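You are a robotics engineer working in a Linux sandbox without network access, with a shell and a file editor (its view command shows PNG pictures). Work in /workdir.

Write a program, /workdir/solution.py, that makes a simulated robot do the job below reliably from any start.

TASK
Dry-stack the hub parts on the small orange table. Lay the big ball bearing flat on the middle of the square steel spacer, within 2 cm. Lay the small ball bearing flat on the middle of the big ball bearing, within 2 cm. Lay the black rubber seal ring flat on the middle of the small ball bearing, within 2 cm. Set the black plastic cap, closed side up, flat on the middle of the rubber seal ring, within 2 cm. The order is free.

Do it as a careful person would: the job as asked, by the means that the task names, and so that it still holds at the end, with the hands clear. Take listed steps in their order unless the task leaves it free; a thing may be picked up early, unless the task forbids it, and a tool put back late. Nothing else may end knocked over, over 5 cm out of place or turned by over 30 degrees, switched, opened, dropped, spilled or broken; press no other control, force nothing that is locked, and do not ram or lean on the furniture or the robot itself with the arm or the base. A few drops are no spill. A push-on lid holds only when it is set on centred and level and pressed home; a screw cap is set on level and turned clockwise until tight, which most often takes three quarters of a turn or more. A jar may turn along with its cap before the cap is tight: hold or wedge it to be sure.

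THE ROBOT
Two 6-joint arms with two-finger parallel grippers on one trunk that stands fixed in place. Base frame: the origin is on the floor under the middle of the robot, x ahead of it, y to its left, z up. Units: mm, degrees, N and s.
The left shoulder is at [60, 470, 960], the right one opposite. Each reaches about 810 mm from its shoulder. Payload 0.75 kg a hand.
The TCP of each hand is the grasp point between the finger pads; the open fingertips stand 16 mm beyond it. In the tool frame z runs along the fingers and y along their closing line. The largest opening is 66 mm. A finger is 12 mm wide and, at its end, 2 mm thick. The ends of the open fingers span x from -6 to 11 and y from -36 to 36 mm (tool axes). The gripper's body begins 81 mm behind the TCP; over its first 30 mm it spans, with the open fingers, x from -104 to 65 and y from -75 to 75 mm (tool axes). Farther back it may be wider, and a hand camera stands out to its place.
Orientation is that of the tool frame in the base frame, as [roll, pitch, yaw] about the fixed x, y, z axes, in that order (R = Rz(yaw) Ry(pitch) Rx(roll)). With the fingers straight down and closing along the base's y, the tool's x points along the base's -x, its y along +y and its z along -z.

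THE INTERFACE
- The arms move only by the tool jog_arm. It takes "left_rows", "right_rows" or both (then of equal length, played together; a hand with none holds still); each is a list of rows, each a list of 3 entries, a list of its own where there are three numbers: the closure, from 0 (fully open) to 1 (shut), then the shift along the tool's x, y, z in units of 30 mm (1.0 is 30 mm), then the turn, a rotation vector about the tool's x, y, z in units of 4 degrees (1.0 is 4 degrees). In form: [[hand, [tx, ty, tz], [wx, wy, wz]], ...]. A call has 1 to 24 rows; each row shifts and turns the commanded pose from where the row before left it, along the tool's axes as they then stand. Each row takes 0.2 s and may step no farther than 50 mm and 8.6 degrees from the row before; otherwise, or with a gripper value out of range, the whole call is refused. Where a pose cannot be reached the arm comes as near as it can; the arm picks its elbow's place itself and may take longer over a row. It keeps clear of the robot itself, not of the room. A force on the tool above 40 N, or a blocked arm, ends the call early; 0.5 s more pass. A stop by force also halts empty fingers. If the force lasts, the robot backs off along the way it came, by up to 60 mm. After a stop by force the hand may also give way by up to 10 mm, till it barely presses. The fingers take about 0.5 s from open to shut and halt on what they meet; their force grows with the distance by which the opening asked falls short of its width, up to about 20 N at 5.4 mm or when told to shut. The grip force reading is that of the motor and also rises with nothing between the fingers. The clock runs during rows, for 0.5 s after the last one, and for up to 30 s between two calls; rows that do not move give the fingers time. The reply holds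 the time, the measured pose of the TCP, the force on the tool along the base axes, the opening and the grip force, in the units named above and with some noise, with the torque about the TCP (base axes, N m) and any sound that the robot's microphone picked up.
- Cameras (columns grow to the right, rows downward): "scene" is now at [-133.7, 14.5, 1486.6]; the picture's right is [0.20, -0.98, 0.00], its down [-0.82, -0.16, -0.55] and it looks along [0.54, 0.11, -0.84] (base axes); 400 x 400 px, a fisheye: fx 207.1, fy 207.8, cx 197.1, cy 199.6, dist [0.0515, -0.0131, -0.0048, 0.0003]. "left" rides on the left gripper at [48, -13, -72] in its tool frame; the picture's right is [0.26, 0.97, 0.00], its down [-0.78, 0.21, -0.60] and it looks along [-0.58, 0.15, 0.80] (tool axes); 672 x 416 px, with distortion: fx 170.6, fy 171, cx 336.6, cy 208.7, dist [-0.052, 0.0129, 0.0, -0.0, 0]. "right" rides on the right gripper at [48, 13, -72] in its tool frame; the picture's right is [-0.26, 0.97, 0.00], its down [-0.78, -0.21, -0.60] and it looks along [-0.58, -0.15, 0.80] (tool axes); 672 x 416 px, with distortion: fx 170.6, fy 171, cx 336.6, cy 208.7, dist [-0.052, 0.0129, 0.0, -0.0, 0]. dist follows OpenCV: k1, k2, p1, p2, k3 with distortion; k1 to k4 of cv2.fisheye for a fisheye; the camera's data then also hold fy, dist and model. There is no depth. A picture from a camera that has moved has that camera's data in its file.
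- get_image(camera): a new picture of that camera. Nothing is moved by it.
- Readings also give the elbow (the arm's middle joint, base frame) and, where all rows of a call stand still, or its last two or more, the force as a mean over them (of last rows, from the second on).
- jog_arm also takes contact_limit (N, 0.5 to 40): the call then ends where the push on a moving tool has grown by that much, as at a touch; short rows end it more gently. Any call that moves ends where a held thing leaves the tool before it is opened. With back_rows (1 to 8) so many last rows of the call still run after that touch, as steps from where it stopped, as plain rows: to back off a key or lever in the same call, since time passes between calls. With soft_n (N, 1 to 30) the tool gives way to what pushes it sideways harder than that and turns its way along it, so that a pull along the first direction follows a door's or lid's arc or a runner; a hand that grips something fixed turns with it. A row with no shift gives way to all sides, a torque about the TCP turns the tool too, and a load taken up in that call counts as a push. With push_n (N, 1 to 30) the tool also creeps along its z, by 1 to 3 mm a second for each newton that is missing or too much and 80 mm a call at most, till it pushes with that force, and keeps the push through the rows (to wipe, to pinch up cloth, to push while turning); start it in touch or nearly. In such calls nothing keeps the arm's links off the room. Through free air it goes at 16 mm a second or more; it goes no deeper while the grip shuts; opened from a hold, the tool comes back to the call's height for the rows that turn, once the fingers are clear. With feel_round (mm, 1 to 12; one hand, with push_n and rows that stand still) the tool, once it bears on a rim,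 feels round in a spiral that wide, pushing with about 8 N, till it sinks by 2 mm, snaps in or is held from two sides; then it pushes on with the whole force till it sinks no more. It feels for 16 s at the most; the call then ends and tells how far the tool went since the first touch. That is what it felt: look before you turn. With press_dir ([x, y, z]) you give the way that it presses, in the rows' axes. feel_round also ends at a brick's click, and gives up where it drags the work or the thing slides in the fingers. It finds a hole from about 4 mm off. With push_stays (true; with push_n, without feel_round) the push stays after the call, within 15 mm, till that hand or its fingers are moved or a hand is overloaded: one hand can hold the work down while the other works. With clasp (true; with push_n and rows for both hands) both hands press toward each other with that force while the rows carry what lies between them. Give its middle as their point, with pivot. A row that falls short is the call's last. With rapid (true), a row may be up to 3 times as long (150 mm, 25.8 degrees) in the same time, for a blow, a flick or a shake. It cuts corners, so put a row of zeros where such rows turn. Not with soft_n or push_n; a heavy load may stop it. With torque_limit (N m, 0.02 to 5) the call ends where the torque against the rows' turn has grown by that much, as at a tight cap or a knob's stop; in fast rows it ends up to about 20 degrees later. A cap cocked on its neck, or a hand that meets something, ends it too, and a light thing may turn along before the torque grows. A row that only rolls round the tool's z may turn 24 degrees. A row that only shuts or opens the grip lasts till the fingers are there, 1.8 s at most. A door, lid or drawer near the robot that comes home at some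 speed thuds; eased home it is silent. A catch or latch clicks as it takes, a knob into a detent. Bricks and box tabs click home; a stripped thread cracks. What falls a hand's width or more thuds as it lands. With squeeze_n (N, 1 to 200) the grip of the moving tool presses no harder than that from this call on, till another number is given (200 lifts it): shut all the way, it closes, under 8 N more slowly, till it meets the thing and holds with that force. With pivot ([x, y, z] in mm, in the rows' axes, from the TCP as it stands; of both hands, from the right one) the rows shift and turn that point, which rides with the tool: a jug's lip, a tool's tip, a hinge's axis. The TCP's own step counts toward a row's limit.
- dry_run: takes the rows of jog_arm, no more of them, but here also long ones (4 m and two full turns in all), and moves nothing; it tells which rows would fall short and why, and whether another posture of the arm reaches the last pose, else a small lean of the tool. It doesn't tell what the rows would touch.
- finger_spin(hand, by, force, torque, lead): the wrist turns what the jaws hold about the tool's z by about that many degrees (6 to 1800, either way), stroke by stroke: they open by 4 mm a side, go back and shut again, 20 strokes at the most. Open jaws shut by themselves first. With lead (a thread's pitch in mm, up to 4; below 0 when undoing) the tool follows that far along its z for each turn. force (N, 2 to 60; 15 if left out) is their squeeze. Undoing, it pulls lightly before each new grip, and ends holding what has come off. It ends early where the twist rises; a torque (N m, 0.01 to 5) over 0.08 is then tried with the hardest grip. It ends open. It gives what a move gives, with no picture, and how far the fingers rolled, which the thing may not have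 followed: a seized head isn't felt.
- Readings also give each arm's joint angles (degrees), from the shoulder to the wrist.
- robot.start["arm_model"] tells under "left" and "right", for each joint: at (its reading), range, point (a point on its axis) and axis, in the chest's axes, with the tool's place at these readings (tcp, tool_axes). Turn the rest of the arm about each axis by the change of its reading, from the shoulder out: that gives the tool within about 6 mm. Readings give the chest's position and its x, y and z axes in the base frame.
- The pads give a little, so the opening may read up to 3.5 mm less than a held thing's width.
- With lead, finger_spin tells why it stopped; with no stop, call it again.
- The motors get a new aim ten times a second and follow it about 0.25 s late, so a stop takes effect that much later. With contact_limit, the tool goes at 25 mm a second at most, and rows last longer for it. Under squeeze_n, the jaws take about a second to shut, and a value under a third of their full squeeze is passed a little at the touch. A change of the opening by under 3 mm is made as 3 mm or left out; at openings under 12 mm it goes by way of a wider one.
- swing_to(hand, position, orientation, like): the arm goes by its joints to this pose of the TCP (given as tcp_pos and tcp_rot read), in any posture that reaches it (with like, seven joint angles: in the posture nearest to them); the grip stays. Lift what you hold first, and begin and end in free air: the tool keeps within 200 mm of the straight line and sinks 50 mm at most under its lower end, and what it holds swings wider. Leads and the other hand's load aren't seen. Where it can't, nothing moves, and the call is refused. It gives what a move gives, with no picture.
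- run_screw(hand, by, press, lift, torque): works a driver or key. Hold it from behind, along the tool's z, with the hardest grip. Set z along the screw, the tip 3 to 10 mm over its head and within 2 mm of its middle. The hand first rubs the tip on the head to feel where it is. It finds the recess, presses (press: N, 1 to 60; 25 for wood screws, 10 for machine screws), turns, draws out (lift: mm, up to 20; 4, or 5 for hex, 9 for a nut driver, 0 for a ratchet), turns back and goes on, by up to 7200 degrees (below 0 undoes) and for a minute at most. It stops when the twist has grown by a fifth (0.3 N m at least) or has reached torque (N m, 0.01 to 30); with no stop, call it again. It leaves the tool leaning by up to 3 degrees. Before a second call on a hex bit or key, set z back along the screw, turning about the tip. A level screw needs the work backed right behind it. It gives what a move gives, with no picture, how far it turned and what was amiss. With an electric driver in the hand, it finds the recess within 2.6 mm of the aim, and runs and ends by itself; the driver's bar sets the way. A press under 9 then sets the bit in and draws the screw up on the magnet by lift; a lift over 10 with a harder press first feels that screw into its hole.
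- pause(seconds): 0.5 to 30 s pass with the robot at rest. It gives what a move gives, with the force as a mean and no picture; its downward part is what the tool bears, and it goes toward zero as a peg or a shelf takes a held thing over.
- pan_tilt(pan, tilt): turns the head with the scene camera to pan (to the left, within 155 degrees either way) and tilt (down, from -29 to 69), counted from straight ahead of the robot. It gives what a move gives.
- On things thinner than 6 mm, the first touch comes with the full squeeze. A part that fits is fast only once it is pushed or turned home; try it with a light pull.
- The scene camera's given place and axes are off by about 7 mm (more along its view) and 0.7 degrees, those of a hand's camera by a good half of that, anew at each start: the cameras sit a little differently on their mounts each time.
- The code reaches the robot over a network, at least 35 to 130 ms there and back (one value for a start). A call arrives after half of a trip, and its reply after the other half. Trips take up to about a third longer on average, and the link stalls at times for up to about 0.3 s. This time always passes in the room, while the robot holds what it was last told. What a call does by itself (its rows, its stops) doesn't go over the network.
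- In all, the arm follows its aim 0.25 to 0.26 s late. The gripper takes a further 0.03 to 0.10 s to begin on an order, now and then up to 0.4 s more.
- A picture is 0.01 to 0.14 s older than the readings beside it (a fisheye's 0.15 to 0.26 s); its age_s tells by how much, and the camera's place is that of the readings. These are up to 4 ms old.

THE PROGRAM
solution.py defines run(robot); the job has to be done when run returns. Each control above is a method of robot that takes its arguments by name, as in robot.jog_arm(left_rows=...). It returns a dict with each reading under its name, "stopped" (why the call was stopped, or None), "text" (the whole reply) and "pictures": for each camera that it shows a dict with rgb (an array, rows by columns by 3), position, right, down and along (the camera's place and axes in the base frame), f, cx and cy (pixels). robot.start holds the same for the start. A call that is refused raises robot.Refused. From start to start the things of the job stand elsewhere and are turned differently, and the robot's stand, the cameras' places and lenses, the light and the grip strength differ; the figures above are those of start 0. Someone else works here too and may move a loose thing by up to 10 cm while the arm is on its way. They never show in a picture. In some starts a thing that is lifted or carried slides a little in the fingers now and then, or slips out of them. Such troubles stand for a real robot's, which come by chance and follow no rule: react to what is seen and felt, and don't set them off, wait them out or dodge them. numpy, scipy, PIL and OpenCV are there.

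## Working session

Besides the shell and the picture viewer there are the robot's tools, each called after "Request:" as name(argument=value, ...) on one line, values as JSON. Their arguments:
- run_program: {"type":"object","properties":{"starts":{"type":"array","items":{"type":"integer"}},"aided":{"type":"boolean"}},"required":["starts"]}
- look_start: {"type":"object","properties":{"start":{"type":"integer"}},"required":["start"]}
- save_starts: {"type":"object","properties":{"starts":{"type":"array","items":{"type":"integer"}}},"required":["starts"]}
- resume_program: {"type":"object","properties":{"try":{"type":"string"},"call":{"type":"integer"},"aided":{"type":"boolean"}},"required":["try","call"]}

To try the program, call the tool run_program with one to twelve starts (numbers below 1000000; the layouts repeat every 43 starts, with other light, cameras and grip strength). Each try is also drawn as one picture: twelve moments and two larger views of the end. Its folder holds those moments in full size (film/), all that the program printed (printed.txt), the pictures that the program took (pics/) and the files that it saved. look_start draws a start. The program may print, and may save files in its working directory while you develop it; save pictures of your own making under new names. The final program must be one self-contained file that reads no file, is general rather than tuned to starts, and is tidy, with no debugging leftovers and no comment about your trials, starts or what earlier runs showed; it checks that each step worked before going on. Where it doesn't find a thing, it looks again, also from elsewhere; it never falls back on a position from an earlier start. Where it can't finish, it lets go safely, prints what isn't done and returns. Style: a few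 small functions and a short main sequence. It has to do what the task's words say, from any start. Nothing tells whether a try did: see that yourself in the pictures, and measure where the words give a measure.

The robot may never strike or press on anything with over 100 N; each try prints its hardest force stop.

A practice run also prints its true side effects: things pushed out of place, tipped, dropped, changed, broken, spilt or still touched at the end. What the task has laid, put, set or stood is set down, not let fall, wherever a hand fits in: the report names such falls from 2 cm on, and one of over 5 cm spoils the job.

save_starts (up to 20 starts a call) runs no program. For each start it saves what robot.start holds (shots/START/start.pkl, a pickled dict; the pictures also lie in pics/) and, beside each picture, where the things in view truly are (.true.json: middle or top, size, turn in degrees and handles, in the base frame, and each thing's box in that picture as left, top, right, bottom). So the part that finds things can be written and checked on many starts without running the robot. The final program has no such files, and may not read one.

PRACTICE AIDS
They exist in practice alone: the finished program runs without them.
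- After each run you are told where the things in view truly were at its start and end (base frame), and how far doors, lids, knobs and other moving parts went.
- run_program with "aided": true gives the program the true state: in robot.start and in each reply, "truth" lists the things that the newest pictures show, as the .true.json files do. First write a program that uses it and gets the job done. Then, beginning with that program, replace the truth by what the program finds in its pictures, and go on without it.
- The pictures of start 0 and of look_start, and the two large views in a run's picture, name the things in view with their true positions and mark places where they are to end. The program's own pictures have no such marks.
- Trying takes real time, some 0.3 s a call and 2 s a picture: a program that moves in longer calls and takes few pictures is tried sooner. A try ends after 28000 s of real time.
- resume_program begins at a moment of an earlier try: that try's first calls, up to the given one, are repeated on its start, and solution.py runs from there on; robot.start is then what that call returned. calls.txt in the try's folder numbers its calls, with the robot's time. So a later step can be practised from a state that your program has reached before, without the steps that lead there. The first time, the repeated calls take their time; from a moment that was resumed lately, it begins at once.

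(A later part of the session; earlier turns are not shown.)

View /workdir/v.png

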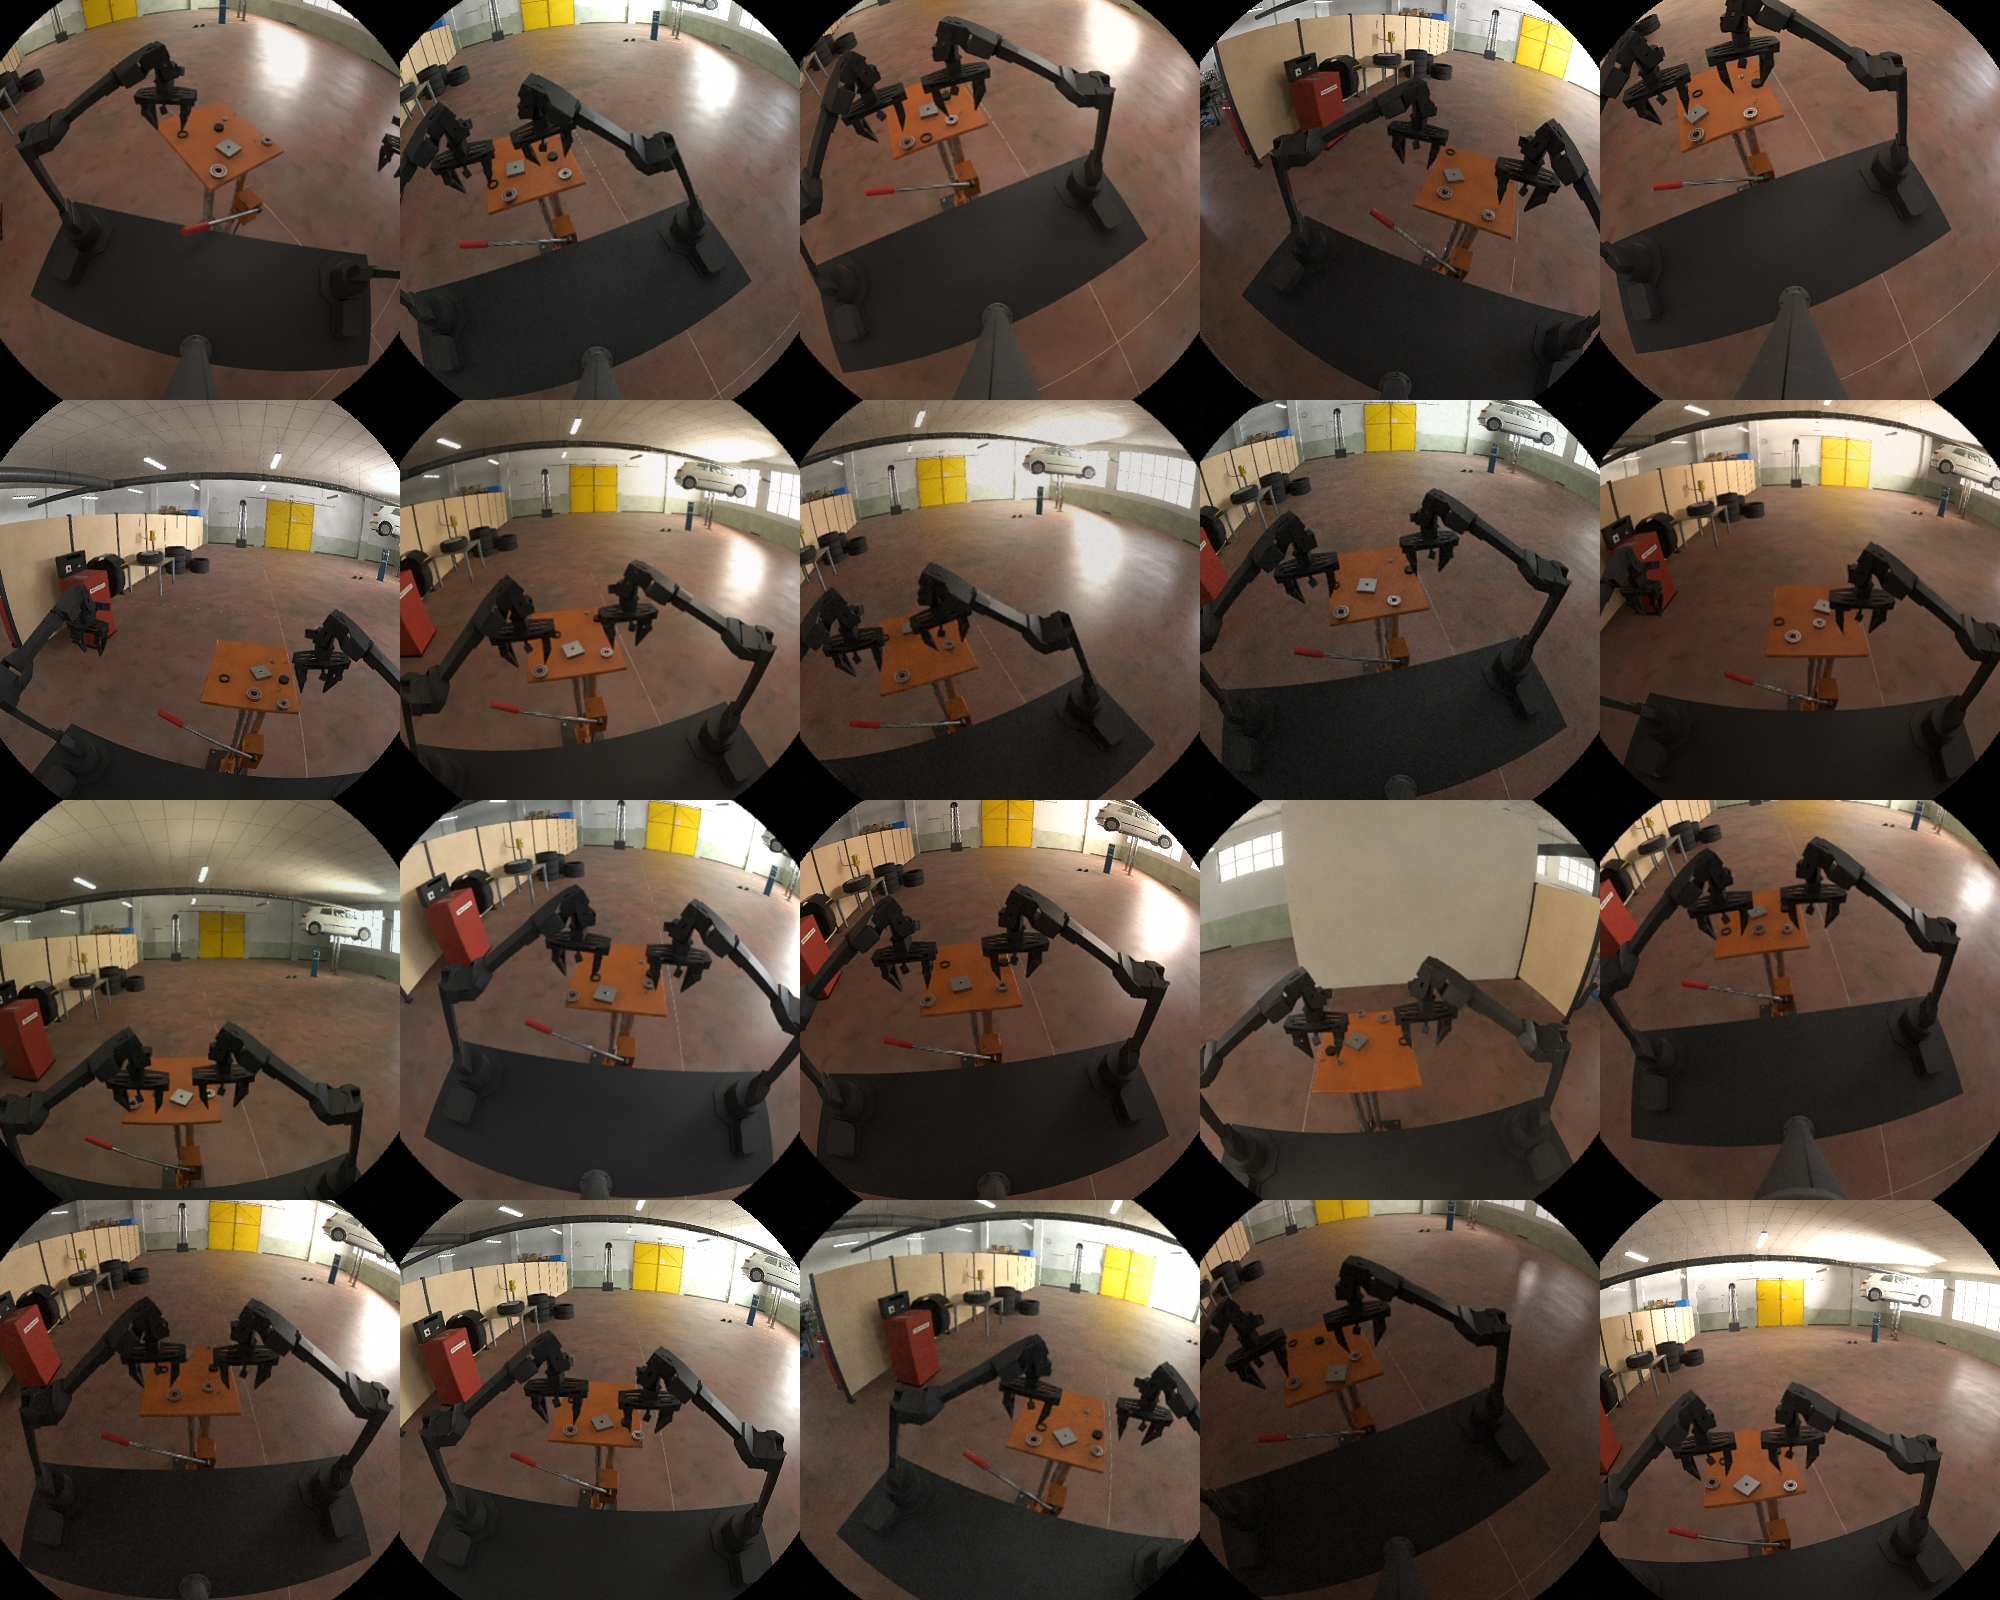

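```bash
cd /workdir; python3 -c "
import pickle,numpy as np,cv2
ims=[pickle.load(open(f'shots/{i}/start.pkl','rb'))['pictures'][c]['rgb'] for i in (1,2,10) for c in ('left','right')]
g=np.vstack([np.hstack(ims[r*2:r*2+2]) for r in range(3)])
cv2.imwrite('v.png',cv2.resize(g,None,fx=1.4,fy=1.4,interpolation=cv2.INTER_CUBIC)[...,::-1])
for i in range(20):
    p=pickle.load(open(f'shots/{i}/start.pkl','rb'))['pictures']
    print(i,[(c,p[c]['f'],p[c]['cx'],p[c]['cy'],list(p[c]['dist'][:2].round(3))) for c in p], p['scene']['position'])
"
```

```text
0 [('scene', 207.1, 197.1, 199.6, [np.float64(0.052), np.float64(-0.013)]), ('right', 170.6, 336.6, 208.7, [np.float64(-0.052), np.float64(0.013)]), ('left', 170.6, 336.6, 208.7, [np.float64(-0.052), np.float64(0.013)])] [-133.7   14.5 1486.6]
1 [('scene', 207.1, 197.1, 199.6, [np.float64(0.052), np.float64(-0.013)]), ('right', 170.6, 336.6, 208.7, [np.float64(-0.052), np.float64(0.013)]), ('left', 170.6, 336.6, 208.7, [np.float64(-0.052), np.float64(0.013)])] [-134.8  -29.9 1490.6]
2 [('scene', 207.1, 197.1, 199.6, [np.float64(0.052), np.float64(-0.013)]), ('right', 170.6, 336.6, 208.7, [np.float64(-0.052), np.float64(0.013)]), ('left', 170.6, 336.6, 208.7, [np.float64(-0.052), np.float64(0.013)])] [-146.9  -27.1 1478.1]
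3 [('scene', 207.1, 197.1, 199.6, [np.float64(0.052), np.float64(-0.013)]), ('right', 170.6, 336.6, 208.7, [np.float64(-0.052), np.float64(0.013)]), ('left', 170.6, 336.6, 208.7, [np.float64(-0.052), np.float64(0.013)])] [-130.2   35.3 1499.1]
4 [('scene', 207.1, 197.1, 199.6, [np.float64(0.052), np.float64(-0.013)]), ('right', 170.6, 336.6, 208.7, [np.float64(-0.052), np.float64(0.013)]), ('left', 170.6, 336.6, 208.7, [np.float64(-0.052), np.float64(0.013)])] [-151.7  -21.7 1473. ]
5 [('scene', 207.1, 197.1, 199.6, [np.float64(0.052), np.float64(-0.013)]), ('right', 170.6, 336.6, 208.7, [np.float64(-0.052), np.float64(0.013)]), ('left', 170.6, 336.6, 208.7, [np.float64(-0.052), np.float64(0.013)])] [-109.5   24.1 1541.6]
6 [('scene', 207.1, 197.1, 199.6, [np.float64(0.052), np.float64(-0.013)]), ('right', 170.6, 336.6, 208.7, [np.float64(-0.052), np.float64(0.013)]), ('left', 170.6, 336.6, 208.7, [np.float64(-0.052), np.float64(0.013)])] [-111.7  -19.8 1526.6]
7 [('scene', 207.1, 197.1, 199.6, [np.float64(0.052), np.float64(-0.013)]), ('right', 170.6, 336.6, 208.7, [np.float64(-0.052), np.float64(0.013)]), ('left', 170.6, 336.6, 208.7, [np.float64(-0.052), np.float64(0.013)])] [-120.1  -40.2 1521.7]
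8 [('scene', 207.1, 197.1, 199.6, [np.float64(0.052), np.float64(-0.013)]), ('right', 170.6, 336.6, 208.7, [np.float64(-0.052), np.float64(0.013)]), ('left', 170.6, 336.6, 208.7, [np.float64(-0.052), np.float64(0.013)])] [-123.   -17.3 1501.2]
9 [('scene', 207.1, 197.1, 199.6, [np.float64(0.052), np.float64(-0.013)]), ('right', 170.6, 336.6, 208.7, [np.float64(-0.052), np.float64(0.013)]), ('left', 170.6, 336.6, 208.7, [np.float64(-0.052), np.float64(0.013)])] [-113.6    2.4 1516. ]
10 [('scene', 207.1, 197.1, 199.6, [np.float64(0.052), np.float64(-0.013)]), ('right', 170.6, 336.6, 208.7, [np.float64(-0.052), np.float64(0.013)]), ('left', 170.6, 336.6, 208.7, [np.float64(-0.052), np.float64(0.013)])] [-106.2   -8.1 1549.1]
11 [('scene', 207.1, 197.1, 199.6, [np.float64(0.052), np.float64(-0.013)]), ('right', 170.6, 336.6, 208.7, [np.float64(-0.052), np.float64(0.013)]), ('left', 170.6, 336.6, 208.7, [np.float64(-0.052), np.float64(0.013)])] [-123.2    9.6 1499. ]
12 [('scene', 207.1, 197.1, 199.6, [np.float64(0.052), np.float64(-0.013)]), ('right', 170.6, 336.6, 208.7, [np.float64(-0.052), np.float64(0.013)]), ('left', 170.6, 336.6, 208.7, [np.float64(-0.052), np.float64(0.013)])] [-123.5  -12.  1499. ]
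13 [('scene', 207.1, 197.1, 199.6, [np.float64(0.052), np.float64(-0.013)]), ('right', 170.6, 336.6, 208.7, [np.float64(-0.052), np.float64(0.013)]), ('left', 170.6, 336.6, 208.7, [np.float64(-0.052), np.float64(0.013)])] [-111.5  -12.1 1523.5]
14 [('scene', 207.1, 197.1, 199.6, [np.float64(0.052), np.float64(-0.013)]), ('right', 170.6, 336.6, 208.7, [np.float64(-0.052), np.float64(0.013)]), ('left', 170.6, 336.6, 208.7, [np.float64(-0.052), np.float64(0.013)])] [-136.3   -9.  1482. ]
15 [('scene', 207.1, 197.1, 199.6, [np.float64(0.052), np.float64(-0.013)]), ('right', 170.6, 336.6, 208.7, [np.float64(-0.052), np.float64(0.013)]), ('left', 170.6, 336.6, 208.7, [np.float64(-0.052), np.float64(0.013)])] [-121.8   -2.5 1500.2]
16 [('scene', 207.1, 197.1, 199.6, [np.float64(0.052), np.float64(-0.013)]), ('right', 170.6, 336.6, 208.7, [np.float64(-0.052), np.float64(0.013)]), ('left', 170.6, 336.6, 208.7, [np.float64(-0.052), np.float64(0.013)])] [-112.5    8.7 1516.3]
17 [('scene', 207.1, 197.1, 199.6, [np.float64(0.052), np.float64(-0.013)]), ('right', 170.6, 336.6, 208.7, [np.float64(-0.052), np.float64(0.013)]), ('left', 170.6, 336.6, 208.7, [np.float64(-0.052), np.float64(0.013)])] [-121.1   35.3 1514.5]
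18 [('scene', 207.1, 197.1, 199.6, [np.float64(0.052), np.float64(-0.013)]), ('right', 170.6, 336.6, 208.7, [np.float64(-0.052), np.float64(0.013)]), ('left', 170.6, 336.6, 208.7, [np.float64(-0.052), np.float64(0.013)])] [-136.9  -30.9 1488.7]
19 [('scene', 207.1, 197.1, 199.6, [np.float64(0.052), np.float64(-0.013)]), ('right', 170.6, 336.6, 208.7, [np.float64(-0.052), np.float64(0.013)]), ('left', 170.6, 336.6, 208.7, [np.float64(-0.052), np.float64(0.013)])] [-111.3  -26.1 1534.4]
```

View /workdir/v.png

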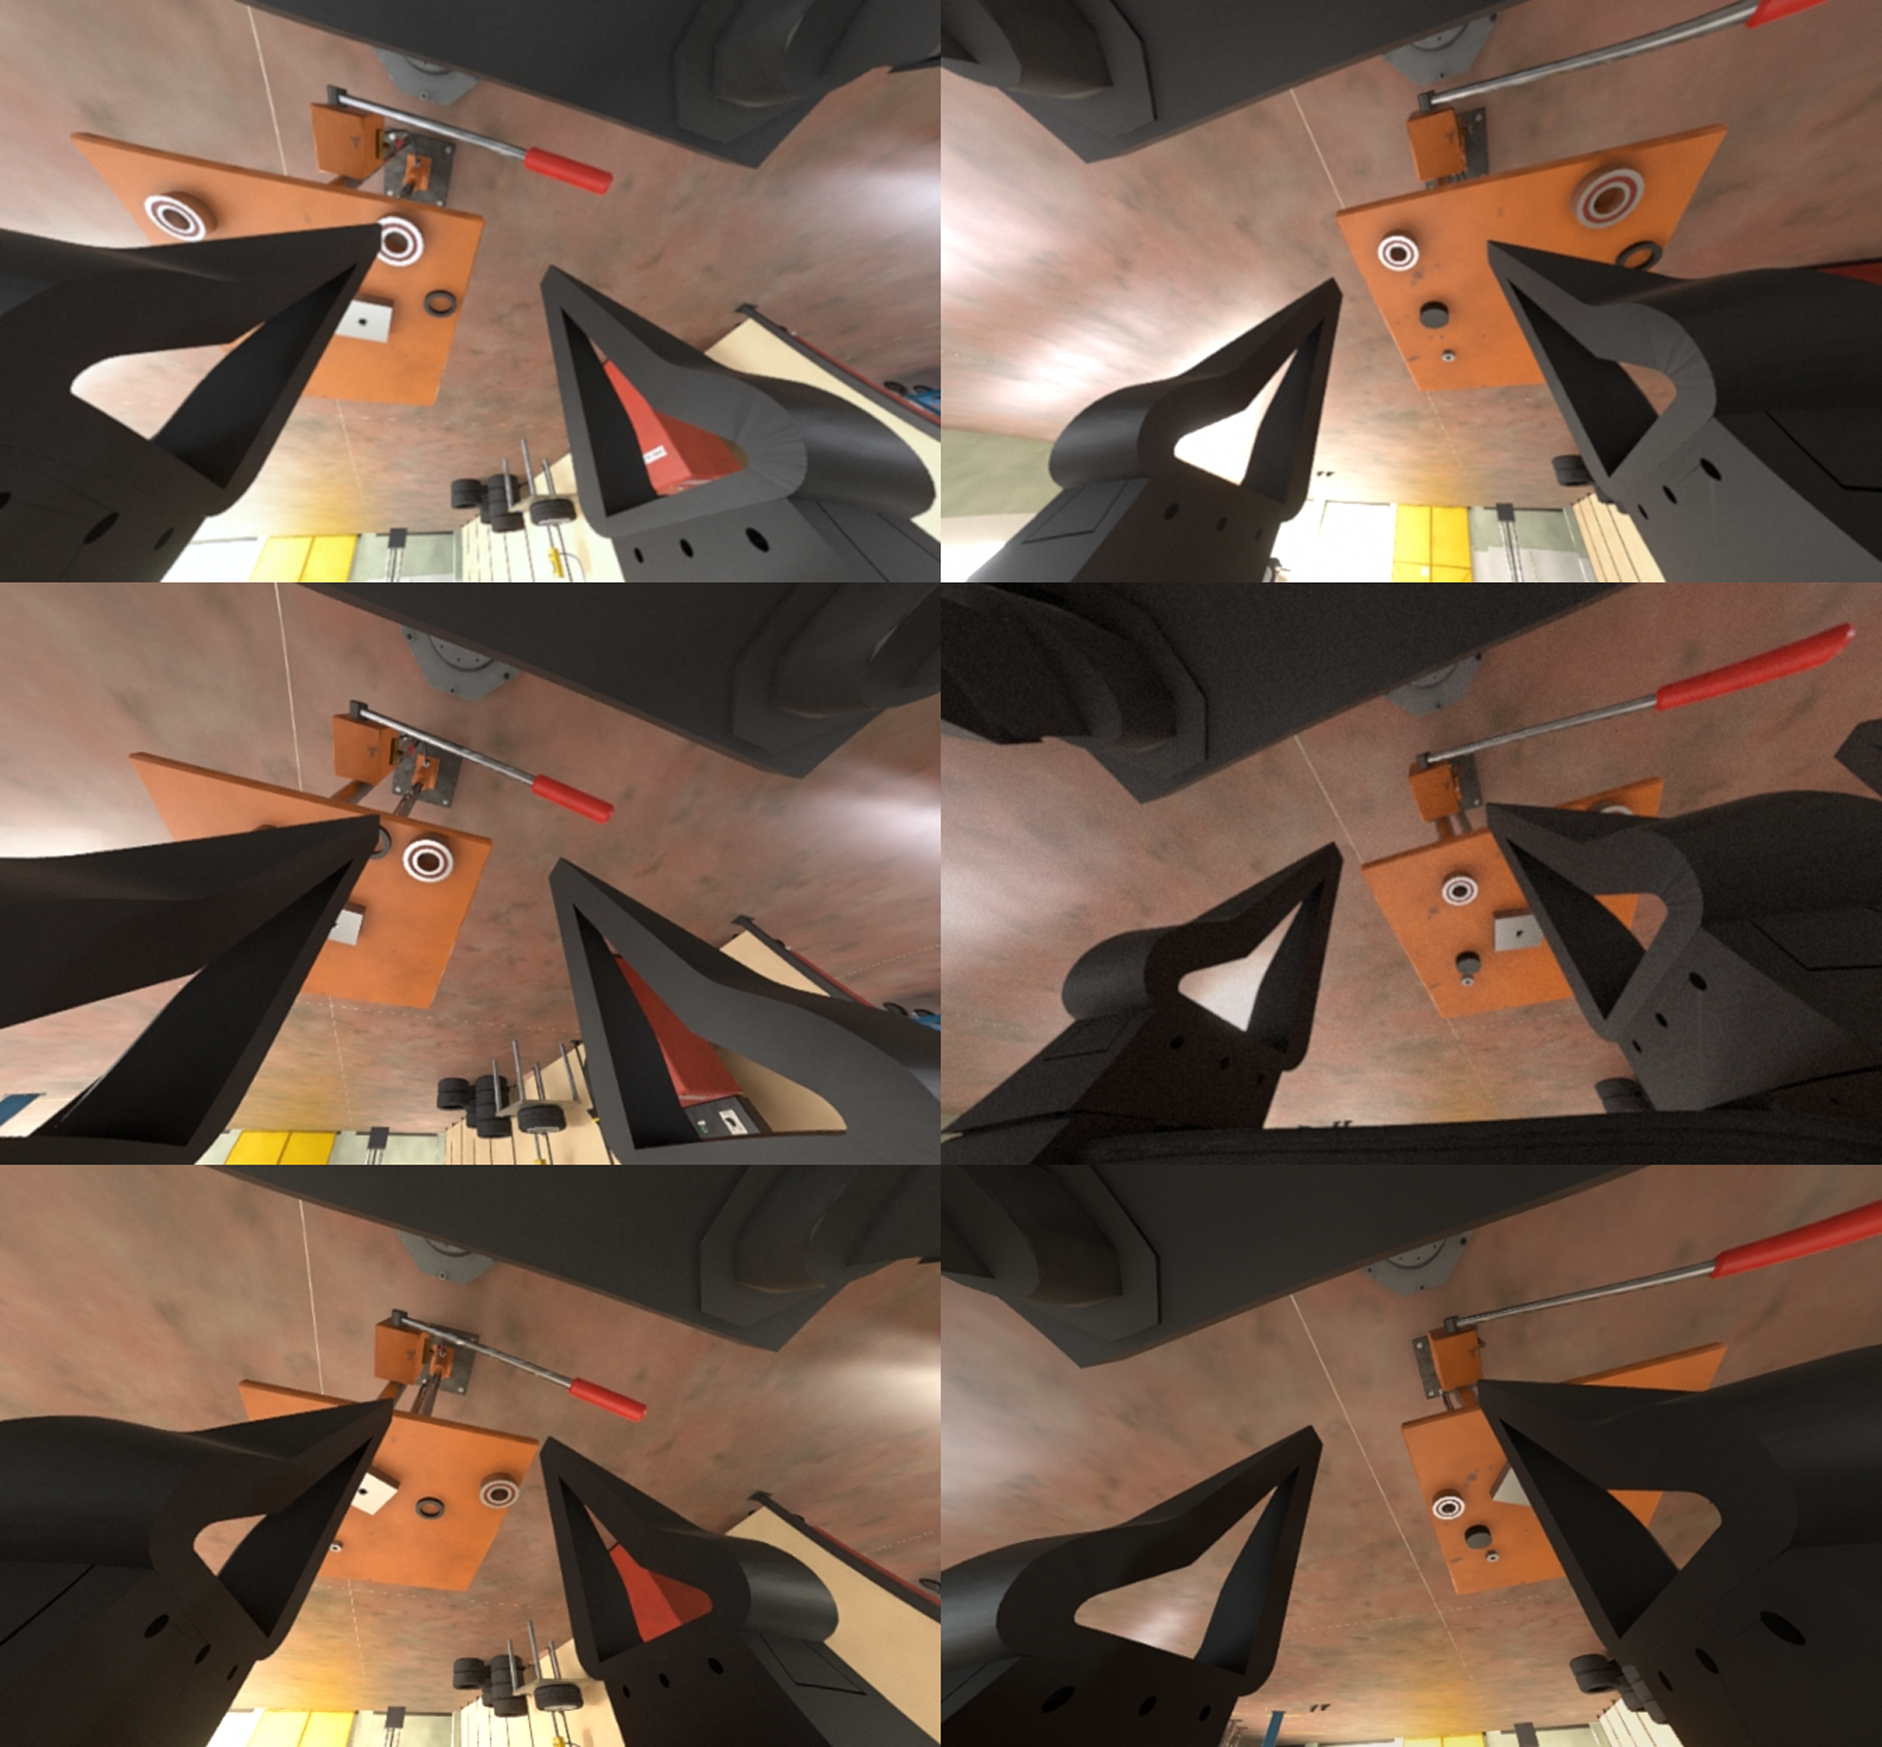

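```bash
cd /workdir; python3 -c "
import pickle,numpy as np,cv2
from scipy.spatial.transform import Rotation as R
np.set_printoptions(precision=2,suppress=True)
for i in range(20):
    s=pickle.load(open(f'shots/{i}/start.pkl','rb'))
    o=''
    for h in ('left','right'):
        p=s['pictures'][h]; M=R.from_euler('xyz',s[h+'_tcp_rot'],degrees=True).as_matrix()
        o+=f'''{M.T@(p['position']-s[h+'_tcp_pos'])} {M.T@p['along']} {M.T@p['right']} | '''
    print(i,o)
ims=[cv2.resize(pickle.load(open(f'shots/{i}/start.pkl','rb'))['pictures']['left']['rgb'],None,fx=.7,fy=.7,interpolation=cv2.INTER_AREA) for i in range(20)]
g=np.vstack([np.hstack(ims[r*4:r*4+4]) for r in range(5)])
cv2.imwrite('v.png',g[...,::-1])
"
```

```text
0 [ 47.11 -12.19 -72.56] [-0.58  0.15  0.8 ] [0.26 0.97 0.  ] | [ 47.62  12.21 -72.87] [-0.58 -0.15  0.8 ] [-0.26  0.97  0.  ] | 
1 [ 47.31 -12.34 -72.7 ] [-0.58  0.15  0.8 ] [0.26 0.97 0.  ] | [ 47.46  12.33 -72.98] [-0.58 -0.15  0.8 ] [-0.26  0.97  0.  ] | 
2 [ 47.08 -12.31 -72.61] [-0.58  0.15  0.8 ] [0.25 0.97 0.  ] | [ 48.09  11.97 -72.74] [-0.58 -0.15  0.8 ] [-0.26  0.97  0.  ] | 
3 [ 47.21 -12.11 -72.83] [-0.58  0.15  0.8 ] [ 0.26  0.97 -0.  ] | [ 47.88  12.32 -72.41] [-0.58 -0.15  0.8 ] [-0.25  0.97 -0.  ] | 
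4 [ 47.28 -12.21 -72.91] [-0.58  0.15  0.8 ] [ 0.25  0.97 -0.  ] | [ 48.3   12.17 -73.12] [-0.58 -0.15  0.8 ] [-0.26  0.97  0.  ] | 
5 [ 47.36 -12.69 -72.91] [-0.58  0.15  0.8 ] [0.26 0.97 0.  ] | [ 44.13  11.41 -67.55] [-0.58 -0.15  0.8 ] [-0.26  0.97  0.  ] | 
6 [ 47.21 -12.19 -72.75] [-0.58  0.15  0.8 ] [0.25 0.97 0.  ] | [ 47.82  12.35 -73.  ] [-0.58 -0.15  0.8 ] [-0.26  0.97  0.  ] | 
7 [ 47.28 -11.94 -72.88] [-0.58  0.15  0.8 ] [0.26 0.97 0.  ] | [ 47.79  12.57 -73.14] [-0.58 -0.15  0.8 ] [-0.26  0.97  0.  ] | 
8 [ 47.08 -12.44 -72.69] [-0.58  0.15  0.8 ] [0.26 0.97 0.  ] | [ 47.91  12.36 -72.88] [-0.58 -0.15  0.8 ] [-0.25  0.97  0.  ] | 
9 [ 47.19 -12.28 -72.57] [-0.58  0.15  0.8 ] [ 0.26  0.97 -0.  ] | [ 47.85  12.47 -72.64] [-0.58 -0.15  0.8 ] [-0.26  0.97 -0.  ] | 
10 [ 47.16 -12.35 -72.56] [-0.58  0.15  0.8 ] [0.26 0.97 0.  ] | [ 47.86  12.42 -72.78] [-0.58 -0.15  0.8 ] [-0.26  0.97  0.  ] | 
11 [ 47.05 -12.27 -72.75] [-0.58  0.15  0.8 ] [0.26 0.97 0.  ] | [ 46.45  12.26 -70.97] [-0.58 -0.15  0.8 ] [-0.25  0.97  0.  ] | 
12 [ 47.16 -12.22 -72.89] [-0.58  0.15  0.8 ] [0.26 0.97 0.  ] | [ 47.8   12.46 -72.79] [-0.58 -0.15  0.8 ] [-0.26  0.97 -0.  ] | 
13 [ 43.28 -11.28 -67.84] [-0.58  0.15  0.8 ] [0.26 0.97 0.  ] | [ 48.21  12.38 -72.95] [-0.58 -0.15  0.8 ] [-0.25  0.97 -0.  ] | 
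14 [ 47.31 -12.11 -72.82] [-0.58  0.15  0.8 ] [0.26 0.97 0.  ] | [ 47.88  12.14 -72.88] [-0.58 -0.15  0.8 ] [-0.26  0.97  0.  ] | 
15 [ 47.21 -12.26 -72.97] [-0.58  0.15  0.8 ] [0.26 0.97 0.  ] | [ 47.78  12.26 -73.06] [-0.58 -0.15  0.8 ] [-0.26  0.97  0.  ] | 
16 [ 47.31 -12.41 -72.93] [-0.58  0.15  0.8 ] [ 0.25  0.97 -0.  ] | [ 48.19  12.22 -72.9 ] [-0.58 -0.15  0.8 ] [-0.26  0.97 -0.  ] | 
17 [ 47.38 -12.24 -72.99] [-0.58  0.15  0.8 ] [0.25 0.97 0.  ] | [ 47.91  12.24 -73.1 ] [-0.58 -0.15  0.8 ] [-0.26  0.97 -0.  ] | 
18 [ 47.01 -12.29 -72.75] [-0.58  0.15  0.8 ] [0.25 0.97 0.  ] | [ 47.96  12.35 -72.96] [-0.58 -0.15  0.8 ] [-0.26  0.97  0.  ] | 
19 [ 47.28 -12.51 -72.81] [-0.58  0.15  0.8 ] [0.26 0.97 0.  ] | [ 48.01  12.27 -72.68] [-0.58 -0.15  0.8 ] [-0.26  0.97  0.  ] | 
```

View /workdir/v.png

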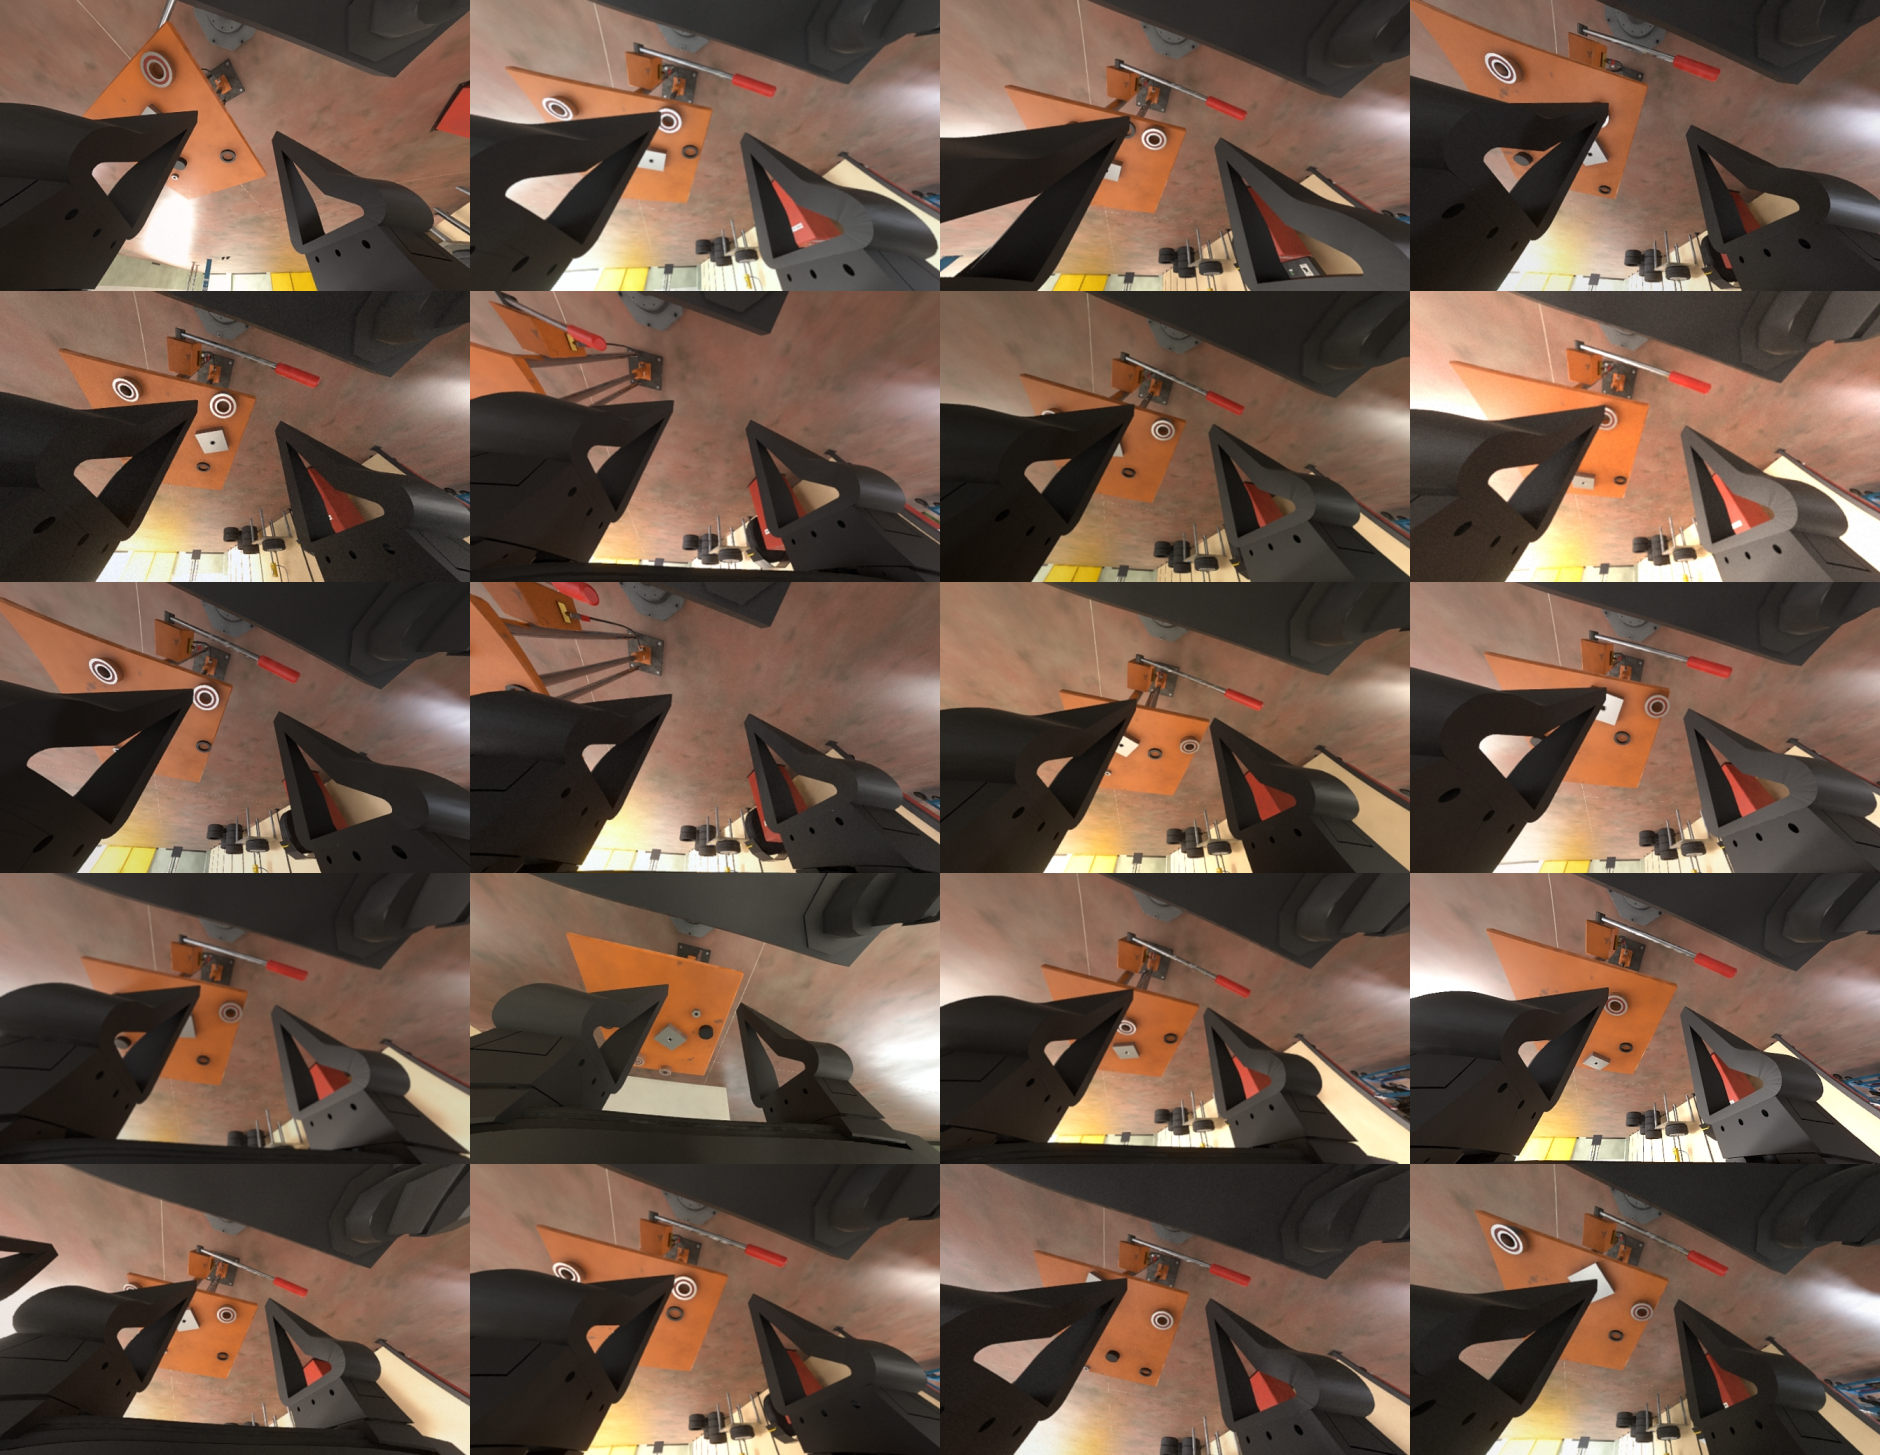

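Request:
save_starts(starts=[20,21,22,23,24,25,26,27,28,29,30,31,32,33,34,35,36,37,38,39])

```text
shots/20: start.pkl, pics/000_scene.true.json, pics/000_right.true.json, pics/000_left.true.json
shots/21: start.pkl, pics/000_scene.true.json, pics/000_right.true.json, pics/000_left.true.json
shots/22: start.pkl, pics/000_scene.true.json, pics/000_right.true.json, pics/000_left.true.json
shots/23: start.pkl, pics/000_scene.true.json, pics/000_right.true.json, pics/000_left.true.json
shots/24: start.pkl, pics/000_scene.true.json, pics/000_right.true.json, pics/000_left.true.json
shots/25: start.pkl, pics/000_scene.true.json, pics/000_right.true.json, pics/000_left.true.json
shots/26: start.pkl, pics/000_scene.true.json, pics/000_right.true.json, pics/000_left.true.json
shots/27: start.pkl, pics/000_scene.true.json, pics/000_right.true.json, pics/000_left.true.json
shots/28: start.pkl, pics/000_scene.true.json, pics/000_right.true.json, pics/000_left.true.json
shots/29: start.pkl, pics/000_scene.true.json, pics/000_right.true.json, pics/000_left.true.json
shots/30: start.pkl, pics/000_scene.true.json, pics/000_right.true.json, pics/000_left.true.json
shots/31: start.pkl, pics/000_scene.true.json, pics/000_right.true.json, pics/000_left.true.json
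shots/32: start.pkl, pics/000_scene.true.json, pics/000_right.true.json, pics/000_left.true.json
shots/33: start.pkl, pics/000_scene.true.json, pics/000_right.true.json, pics/000_left.true.json
shots/34: start.pkl, pics/000_scene.true.json, pics/000_right.true.json, pics/000_left.true.json
shots/35: start.pkl, pics/000_scene.true.json, pics/000_right.true.json, pics/000_left.true.json
shots/36: start.pkl, pics/000_scene.true.json, pics/000_right.true.json, pics/000_left.true.json
shots/37: start.pkl, pics/000_scene.true.json, pics/000_right.true.json, pics/000_left.true.json
shots/38: start.pkl, pics/000_scene.true.json, pics/000_right.true.json, pics/000_left.true.json
shots/39: start.pkl, pics/000_scene.true.json, pics/000_right.true.json, pics/000_left.true.json
```

Request:
save_starts(starts=[40,41,42,43,44,45])

```text
shots/40: start.pkl, pics/000_scene.true.json, pics/000_right.true.json, pics/000_left.true.json
shots/41: start.pkl, pics/000_scene.true.json, pics/000_right.true.json, pics/000_left.true.json
shots/42: start.pkl, pics/000_scene.true.json, pics/000_right.true.json, pics/000_left.true.json
shots/43: start.pkl, pics/000_scene.true.json, pics/000_right.true.json, pics/000_left.true.json
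shots/44: start.pkl, pics/000_scene.true.json, pics/000_right.true.json, pics/000_left.true.json
shots/45: start.pkl, pics/000_scene.true.json, pics/000_right.true.json, pics/000_left.true.json
```

```bash
cd /workdir; cat > lay.py <<'E'
import json,pickle,glob,sys,numpy as np
def truth(i):
    th={}
    for c in ['scene','left','right']:
        for t in json.load(open(f'shots/{i}/pics/000_{c}.true.json'))['things']:
            n=t['name']
            if n=='ball bearing': n='big' if t['size'][0]>47 else 'small'
            n={'drilled spacer':'spacer','oil seal':'seal','gear oil can cap':'cap','m-twelve nut':'nut','gearbox table':'table','gearbox jack lever':'lever'}.get(n,n)
            th[n]=t
    return th
if __name__=='__main__':
  for i in range(46):
    th=truth(i); o=f'{i:2d} '
    for n in ['spacer','big','small','seal','cap']:
        if n not in th: o+=f'{n} -- | ';continue
        c=np.array(th[n]['centre'])
        o+=f"{n[:3]} {c[0]:.0f},{c[1]:4.0f} L{np.hypot(c[0]-60,c[1]-470):.0f} R{np.hypot(c[0]-60,c[1]+470):.0f}| "
    P=np.array([t['centre'][:2] for n,t in th.items() if n not in('table','lever')])
    D=np.linalg.norm(P[:,None]-P[None],axis=2)+np.eye(len(P))*1e3
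    print(o,f'min{D.min():.0f}',{t['foot_top_z'][0] for t in th.values() if 'foot_top_z' in t},{t.get('tilt',0) for t in th.values()}, [n for n in th if n not in ('spacer','big','small','seal','cap','nut','table','lever')])
  print({(n,tuple(t.get('size',[]))) for i in range(46) for n,t in truth(i).items()})
E
python3 lay.py
```

```text
 0 spa 418,  18 L577 R605| big 303,  36 L497 R561| sma 496,-121 L734 R558| sea 467, 195 L491 R780| cap 531,  67 L620 R714|  min73 {985.0} {0} []
 1 spa 454,  48 L577 R651| big 335,  85 L473 R619| sma 350,-112 L650 R461| sea 417, 141 L485 R708| cap 459, -94 L691 R548|  min99 {985.0} {0} []
 2 spa 509, -47 L685 R617| big 381,  56 L524 R616| sma 410,-109 L677 R503| sea 379,  -7 L574 R562| cap 562,-129 L782 R607|  min52 {985.0} {0} []
 3 spa 488,  78 L580 R695| big 383,  85 L503 R642| sma 346, -75 L615 R488| sea 646, 127 L679 R837| cap 573,-106 L771 R629|  min105 {985.0} {0} []
 4 spa 427,  99 L522 R677| big 327, 106 L451 R635| sma 337, -72 L609 R485| sea 550,  84 L624 R740| cap 485,-133 L738 R542|  min86 {985.0} {0} []
 5 spa 528, -84 L725 R607| big 406, -59 L632 R537| sma 372,-161 L704 R439| sea 475,  53 L588 R668| cap 500,-176 L782 R529|  min96 {985.0} {0} []
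 6 spa 465, -48 L658 R585| big 378,  73 L509 R629| sma 424,-165 L732 R475| sea 571,   9 L688 R700| cap 641,-178 L870 R650|  min70 {985.0} {0} []
 7 spa 588,  27 L689 R725| big 343,  83 L479 R621| sma 425,-102 L679 R518| sea 571, 142 L607 R797| cap 596, -78 L767 R664|  min88 {985.0} {0} []
 8 spa 444, -25 L626 R588| big 334,  75 L481 R610| sma 346,-105 L642 R464| sea 482,  98 L563 R708| cap 501,-200 L802 R517|  min103 {985.0} {0} []
 9 spa 534, -88 L732 R609| big 371,  30 L539 R589| sma 437, -63 L653 R555| sea 452,  85 L549 R679| cap 536,-183 L808 R556|  min95 {985.0} {0} []
10 spa 463,  13 L609 R629| big 428, 189 L463 R755| sma 474, -90 L696 R562| sea 490, 104 L565 R717| cap 558, -58 L726 R646|  min65 {985.0} {0} []
11 spa 359,  39 L525 R590| big 335, 148 L423 R676| sma 428,-113 L689 R513| sea 444,  85 L544 R675| cap 492,-124 L734 R553|  min65 {985.0} {0} []
12 spa 417,  28 L568 R613| big 351, 141 L439 R677| sma 383,-114 L667 R481| sea 549,  91 L619 R744| cap 519,-143 L766 R564|  min78 {985.0} {0} []
13 spa 457,  83 L554 R681| big 583, -24 L719 R687| sma 630,  72 L695 R787| sea 445, -92 L681 R540| cap 416, 176 L462 R738|  min64 {985.0} {0} []
14 spa 569,  61 L653 R736| big 457,  53 L576 R657| sma 439, -49 L643 R566| sea 480, 182 L509 R776| cap 573, -55 L734 R660|  min69 {985.0} {0} []
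15 spa 622,  23 L718 R748| big 376,  52 L524 R610| sma 412, -66 L641 R536| sea 527, 105 L593 R741| cap 526, -95 L732 R598|  min118 {985.0} {0} []
16 spa 445,  31 L584 R632| big 393, 142 L467 R697| sma 388,-100 L658 R494| sea 586, 169 L606 R828| cap 458, -61 L664 R571|  min80 {985.0} {0} []
17 spa 399, -18 L594 R565| big 345,  84 L480 R623| sma 369,-135 L679 R456| sea 423,  74 L537 R654| cap 453,-136 L722 R516|  min79 {985.0} {0} []
18 spa 350, -21 L570 R535| big 376, 127 L466 R675| sma 401,-102 L666 R502| sea 612, 117 L655 R806| cap 561,   6 L683 R691|  min96 {985.0} {0} []
19 spa 358,  21 L539 R574| big 388, 139 L466 R692| sma 323,-119 L645 R439| sea 502, 100 L576 R721| cap 513,-108 L734 R580|  min65 {985.0} {0} []
20 spa 431, -15 L611 R587| big 379, 102 L487 R655| sma 323, -99 L627 R455| sea 531,  84 L609 R727| cap 407,-115 L680 R496|  min86 {985.0} {0} []
21 spa 487,  55 L595 R677| big 356,  25 L534 R577| sma 348, -56 L600 R504| sea 564,  58 L651 R730| cap 577, -21 L713 R685|  min77 {985.0} {0} []
22 spa 464,  -7 L625 R614| big 385,  92 L499 R649| sma 338,-116 L649 R450| sea 482, 119 L549 R725| cap 479,-125 L728 R543|  min101 {985.0} {0} []
23 spa 452, -81 L676 R552| big 347,  50 L509 R594| sma 354,-100 L641 R473| sea 466, 111 L542 R709| cap 524,   7 L655 R665|  min100 {985.0} {0} []
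24 spa 329, -61 L595 R490| big 380,  59 L521 R618| sma 370,-147 L690 R448| sea 471,  16 L612 R636| cap 524,-123 L753 R579|  min66 {985.0} {0} []
25 spa 521, -62 L704 R616| big 595, 110 L645 R789| sma 409, -47 L624 R548| seal -- | cap 549,-168 L804 R575|  min71 {985.0} {0} []
26 spa 612, -67 L770 R683| big 444, 108 L528 R694| sma 390, -50 L616 R534| sea 615,  46 L698 R758| cap 490, -27 L657 R617|  min103 {985.0} {0} []
27 spa 342,  14 L536 R560| big 566, -10 L697 R684| sma 575,  90 L640 R761| sea 438, -94 L679 R533| cap 383, 188 L429 R733|  min100 {985.0} {0} []
28 spa 561,  57 L649 R727| big 347,  52 L507 R596| sma 444,-140 L721 R506| sea 644, 144 L669 R847| cap 550, -48 L713 R647|  min106 {985.0} {0} []
29 spa 364, -38 L592 R528| big 395, 133 L475 R690| sma 358,-132 L672 R451| sea 509, 124 L567 R745| cap 602, -35 L741 R695|  min92 {985.0} {0} []
30 spa 461,  35 L592 R645| big 365,  96 L483 R643| sma 375,-118 L667 R472| sea 571, 119 L620 R780| cap 492, -74 L695 R586|  min80 {985.0} {0} []
31 spa 582,  15 L692 R713| big 406, -57 L630 R539| sma 538, 144 L579 R778| sea 284,  27 L496 R545| cap 307, 131 L419 R650|  min48 {985.0} {0} []
32 spa 395, -38 L609 R547| big 339, 110 L455 R644| sma 392,-141 L695 R467| sea 460,  74 L563 R675| cap 479,-137 L738 R535|  min87 {985.0} {0} []
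33 spa 461,  27 L598 R639| big 347,   8 L544 R558| sma 455, -98 L692 R543| sea 462, 202 L483 R783| cap 627,  -2 L738 R735|  min60 {985.0} {0} []
34 spa 412, -97 L667 R513| big 402,  56 L537 R627| sma 372,-198 L737 R414| sea 600,  89 L661 R777| cap 496,-124 L737 R557|  min88 {985.0} {0} []
35 spa 440, -37 L634 R576| big 371,  94 L488 R644| sma 360,-129 L670 R454| sea 624,  78 L687 R786| cap 625, -34 L757 R714|  min85 {985.0} {0} []
36 spa 556,  48 L651 R717| big 431,  49 L561 R638| sma 479,-120 L724 R546| sea 632,  89 L687 R800| cap 645, -74 L799 R706|  min86 {985.0} {0} []
37 spa 463,   7 L614 R624| big 563, -58 L729 R650| sma 425, 119 L506 R693| sea 401,-101 L665 R502| cap 473, 183 L503 R773|  min80 {985.0} {0} []
38 spa 332, -36 L574 R512| big 356, 132 L449 R671| sma 337,-129 L660 R439| sea 632,  40 L716 R766| cap 545,  -6 L680 R671|  min93 {985.0} {0} []
39 spa 523,  40 L632 R689| big 456, 155 L506 R740| sma 407, -22 L602 R567| sea 604, 187 L613 R853| cap 544, -66 L722 R630|  min86 {985.0} {0} []
40 spa 474,  37 L599 R655| big 423, 173 L469 R738| sma 480,-100 L708 R560| sea 569, 150 L601 R802| cap 614,  49 L696 R759|  min111 {985.0} {0} []
41 spa 494,  43 L609 R672| big 407, 120 L493 R684| sma 391, -94 L654 R501| sea 477, 122 L543 R724| cap 533,-130 L764 R583|  min67 {985.0} {0} []
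42 spa 617,  -8 L734 R724| big 447,  58 L565 R655| sma 436, -88 L673 R536| sea 521,   9 L652 R665| cap 505, -59 L691 R606|  min70 {985.0} {0} []
43 spa 418,  18 L577 R605| big 303,  36 L497 R561| sma 496,-121 L734 R558| sea 467, 195 L491 R780| cap 531,  67 L620 R714|  min73 {985.0} {0} []
44 spa 454,  48 L577 R651| big 335,  85 L473 R619| sma 350,-112 L650 R461| sea 417, 141 L485 R708| cap 459, -94 L691 R548|  min99 {985.0} {0} []
45 spa 509, -47 L685 R617| big 381,  56 L524 R616| sma 410,-109 L677 R503| sea 379,  -7 L574 R562| cap 562,-129 L782 R607|  min52 {985.0} {0} []
{('nut', (22.0, 19.0, 10.0)), ('spacer', (66.0, 66.0, 16.0)), ('lever', ()), ('big', (52.0, 52.0, 16.0)), ('small', (42.0, 42.0, 16.0)), ('table', ()), ('seal', (42.0, 40.0, 7.0)), ('cap', (39.0, 39.0, 16.0))}
```

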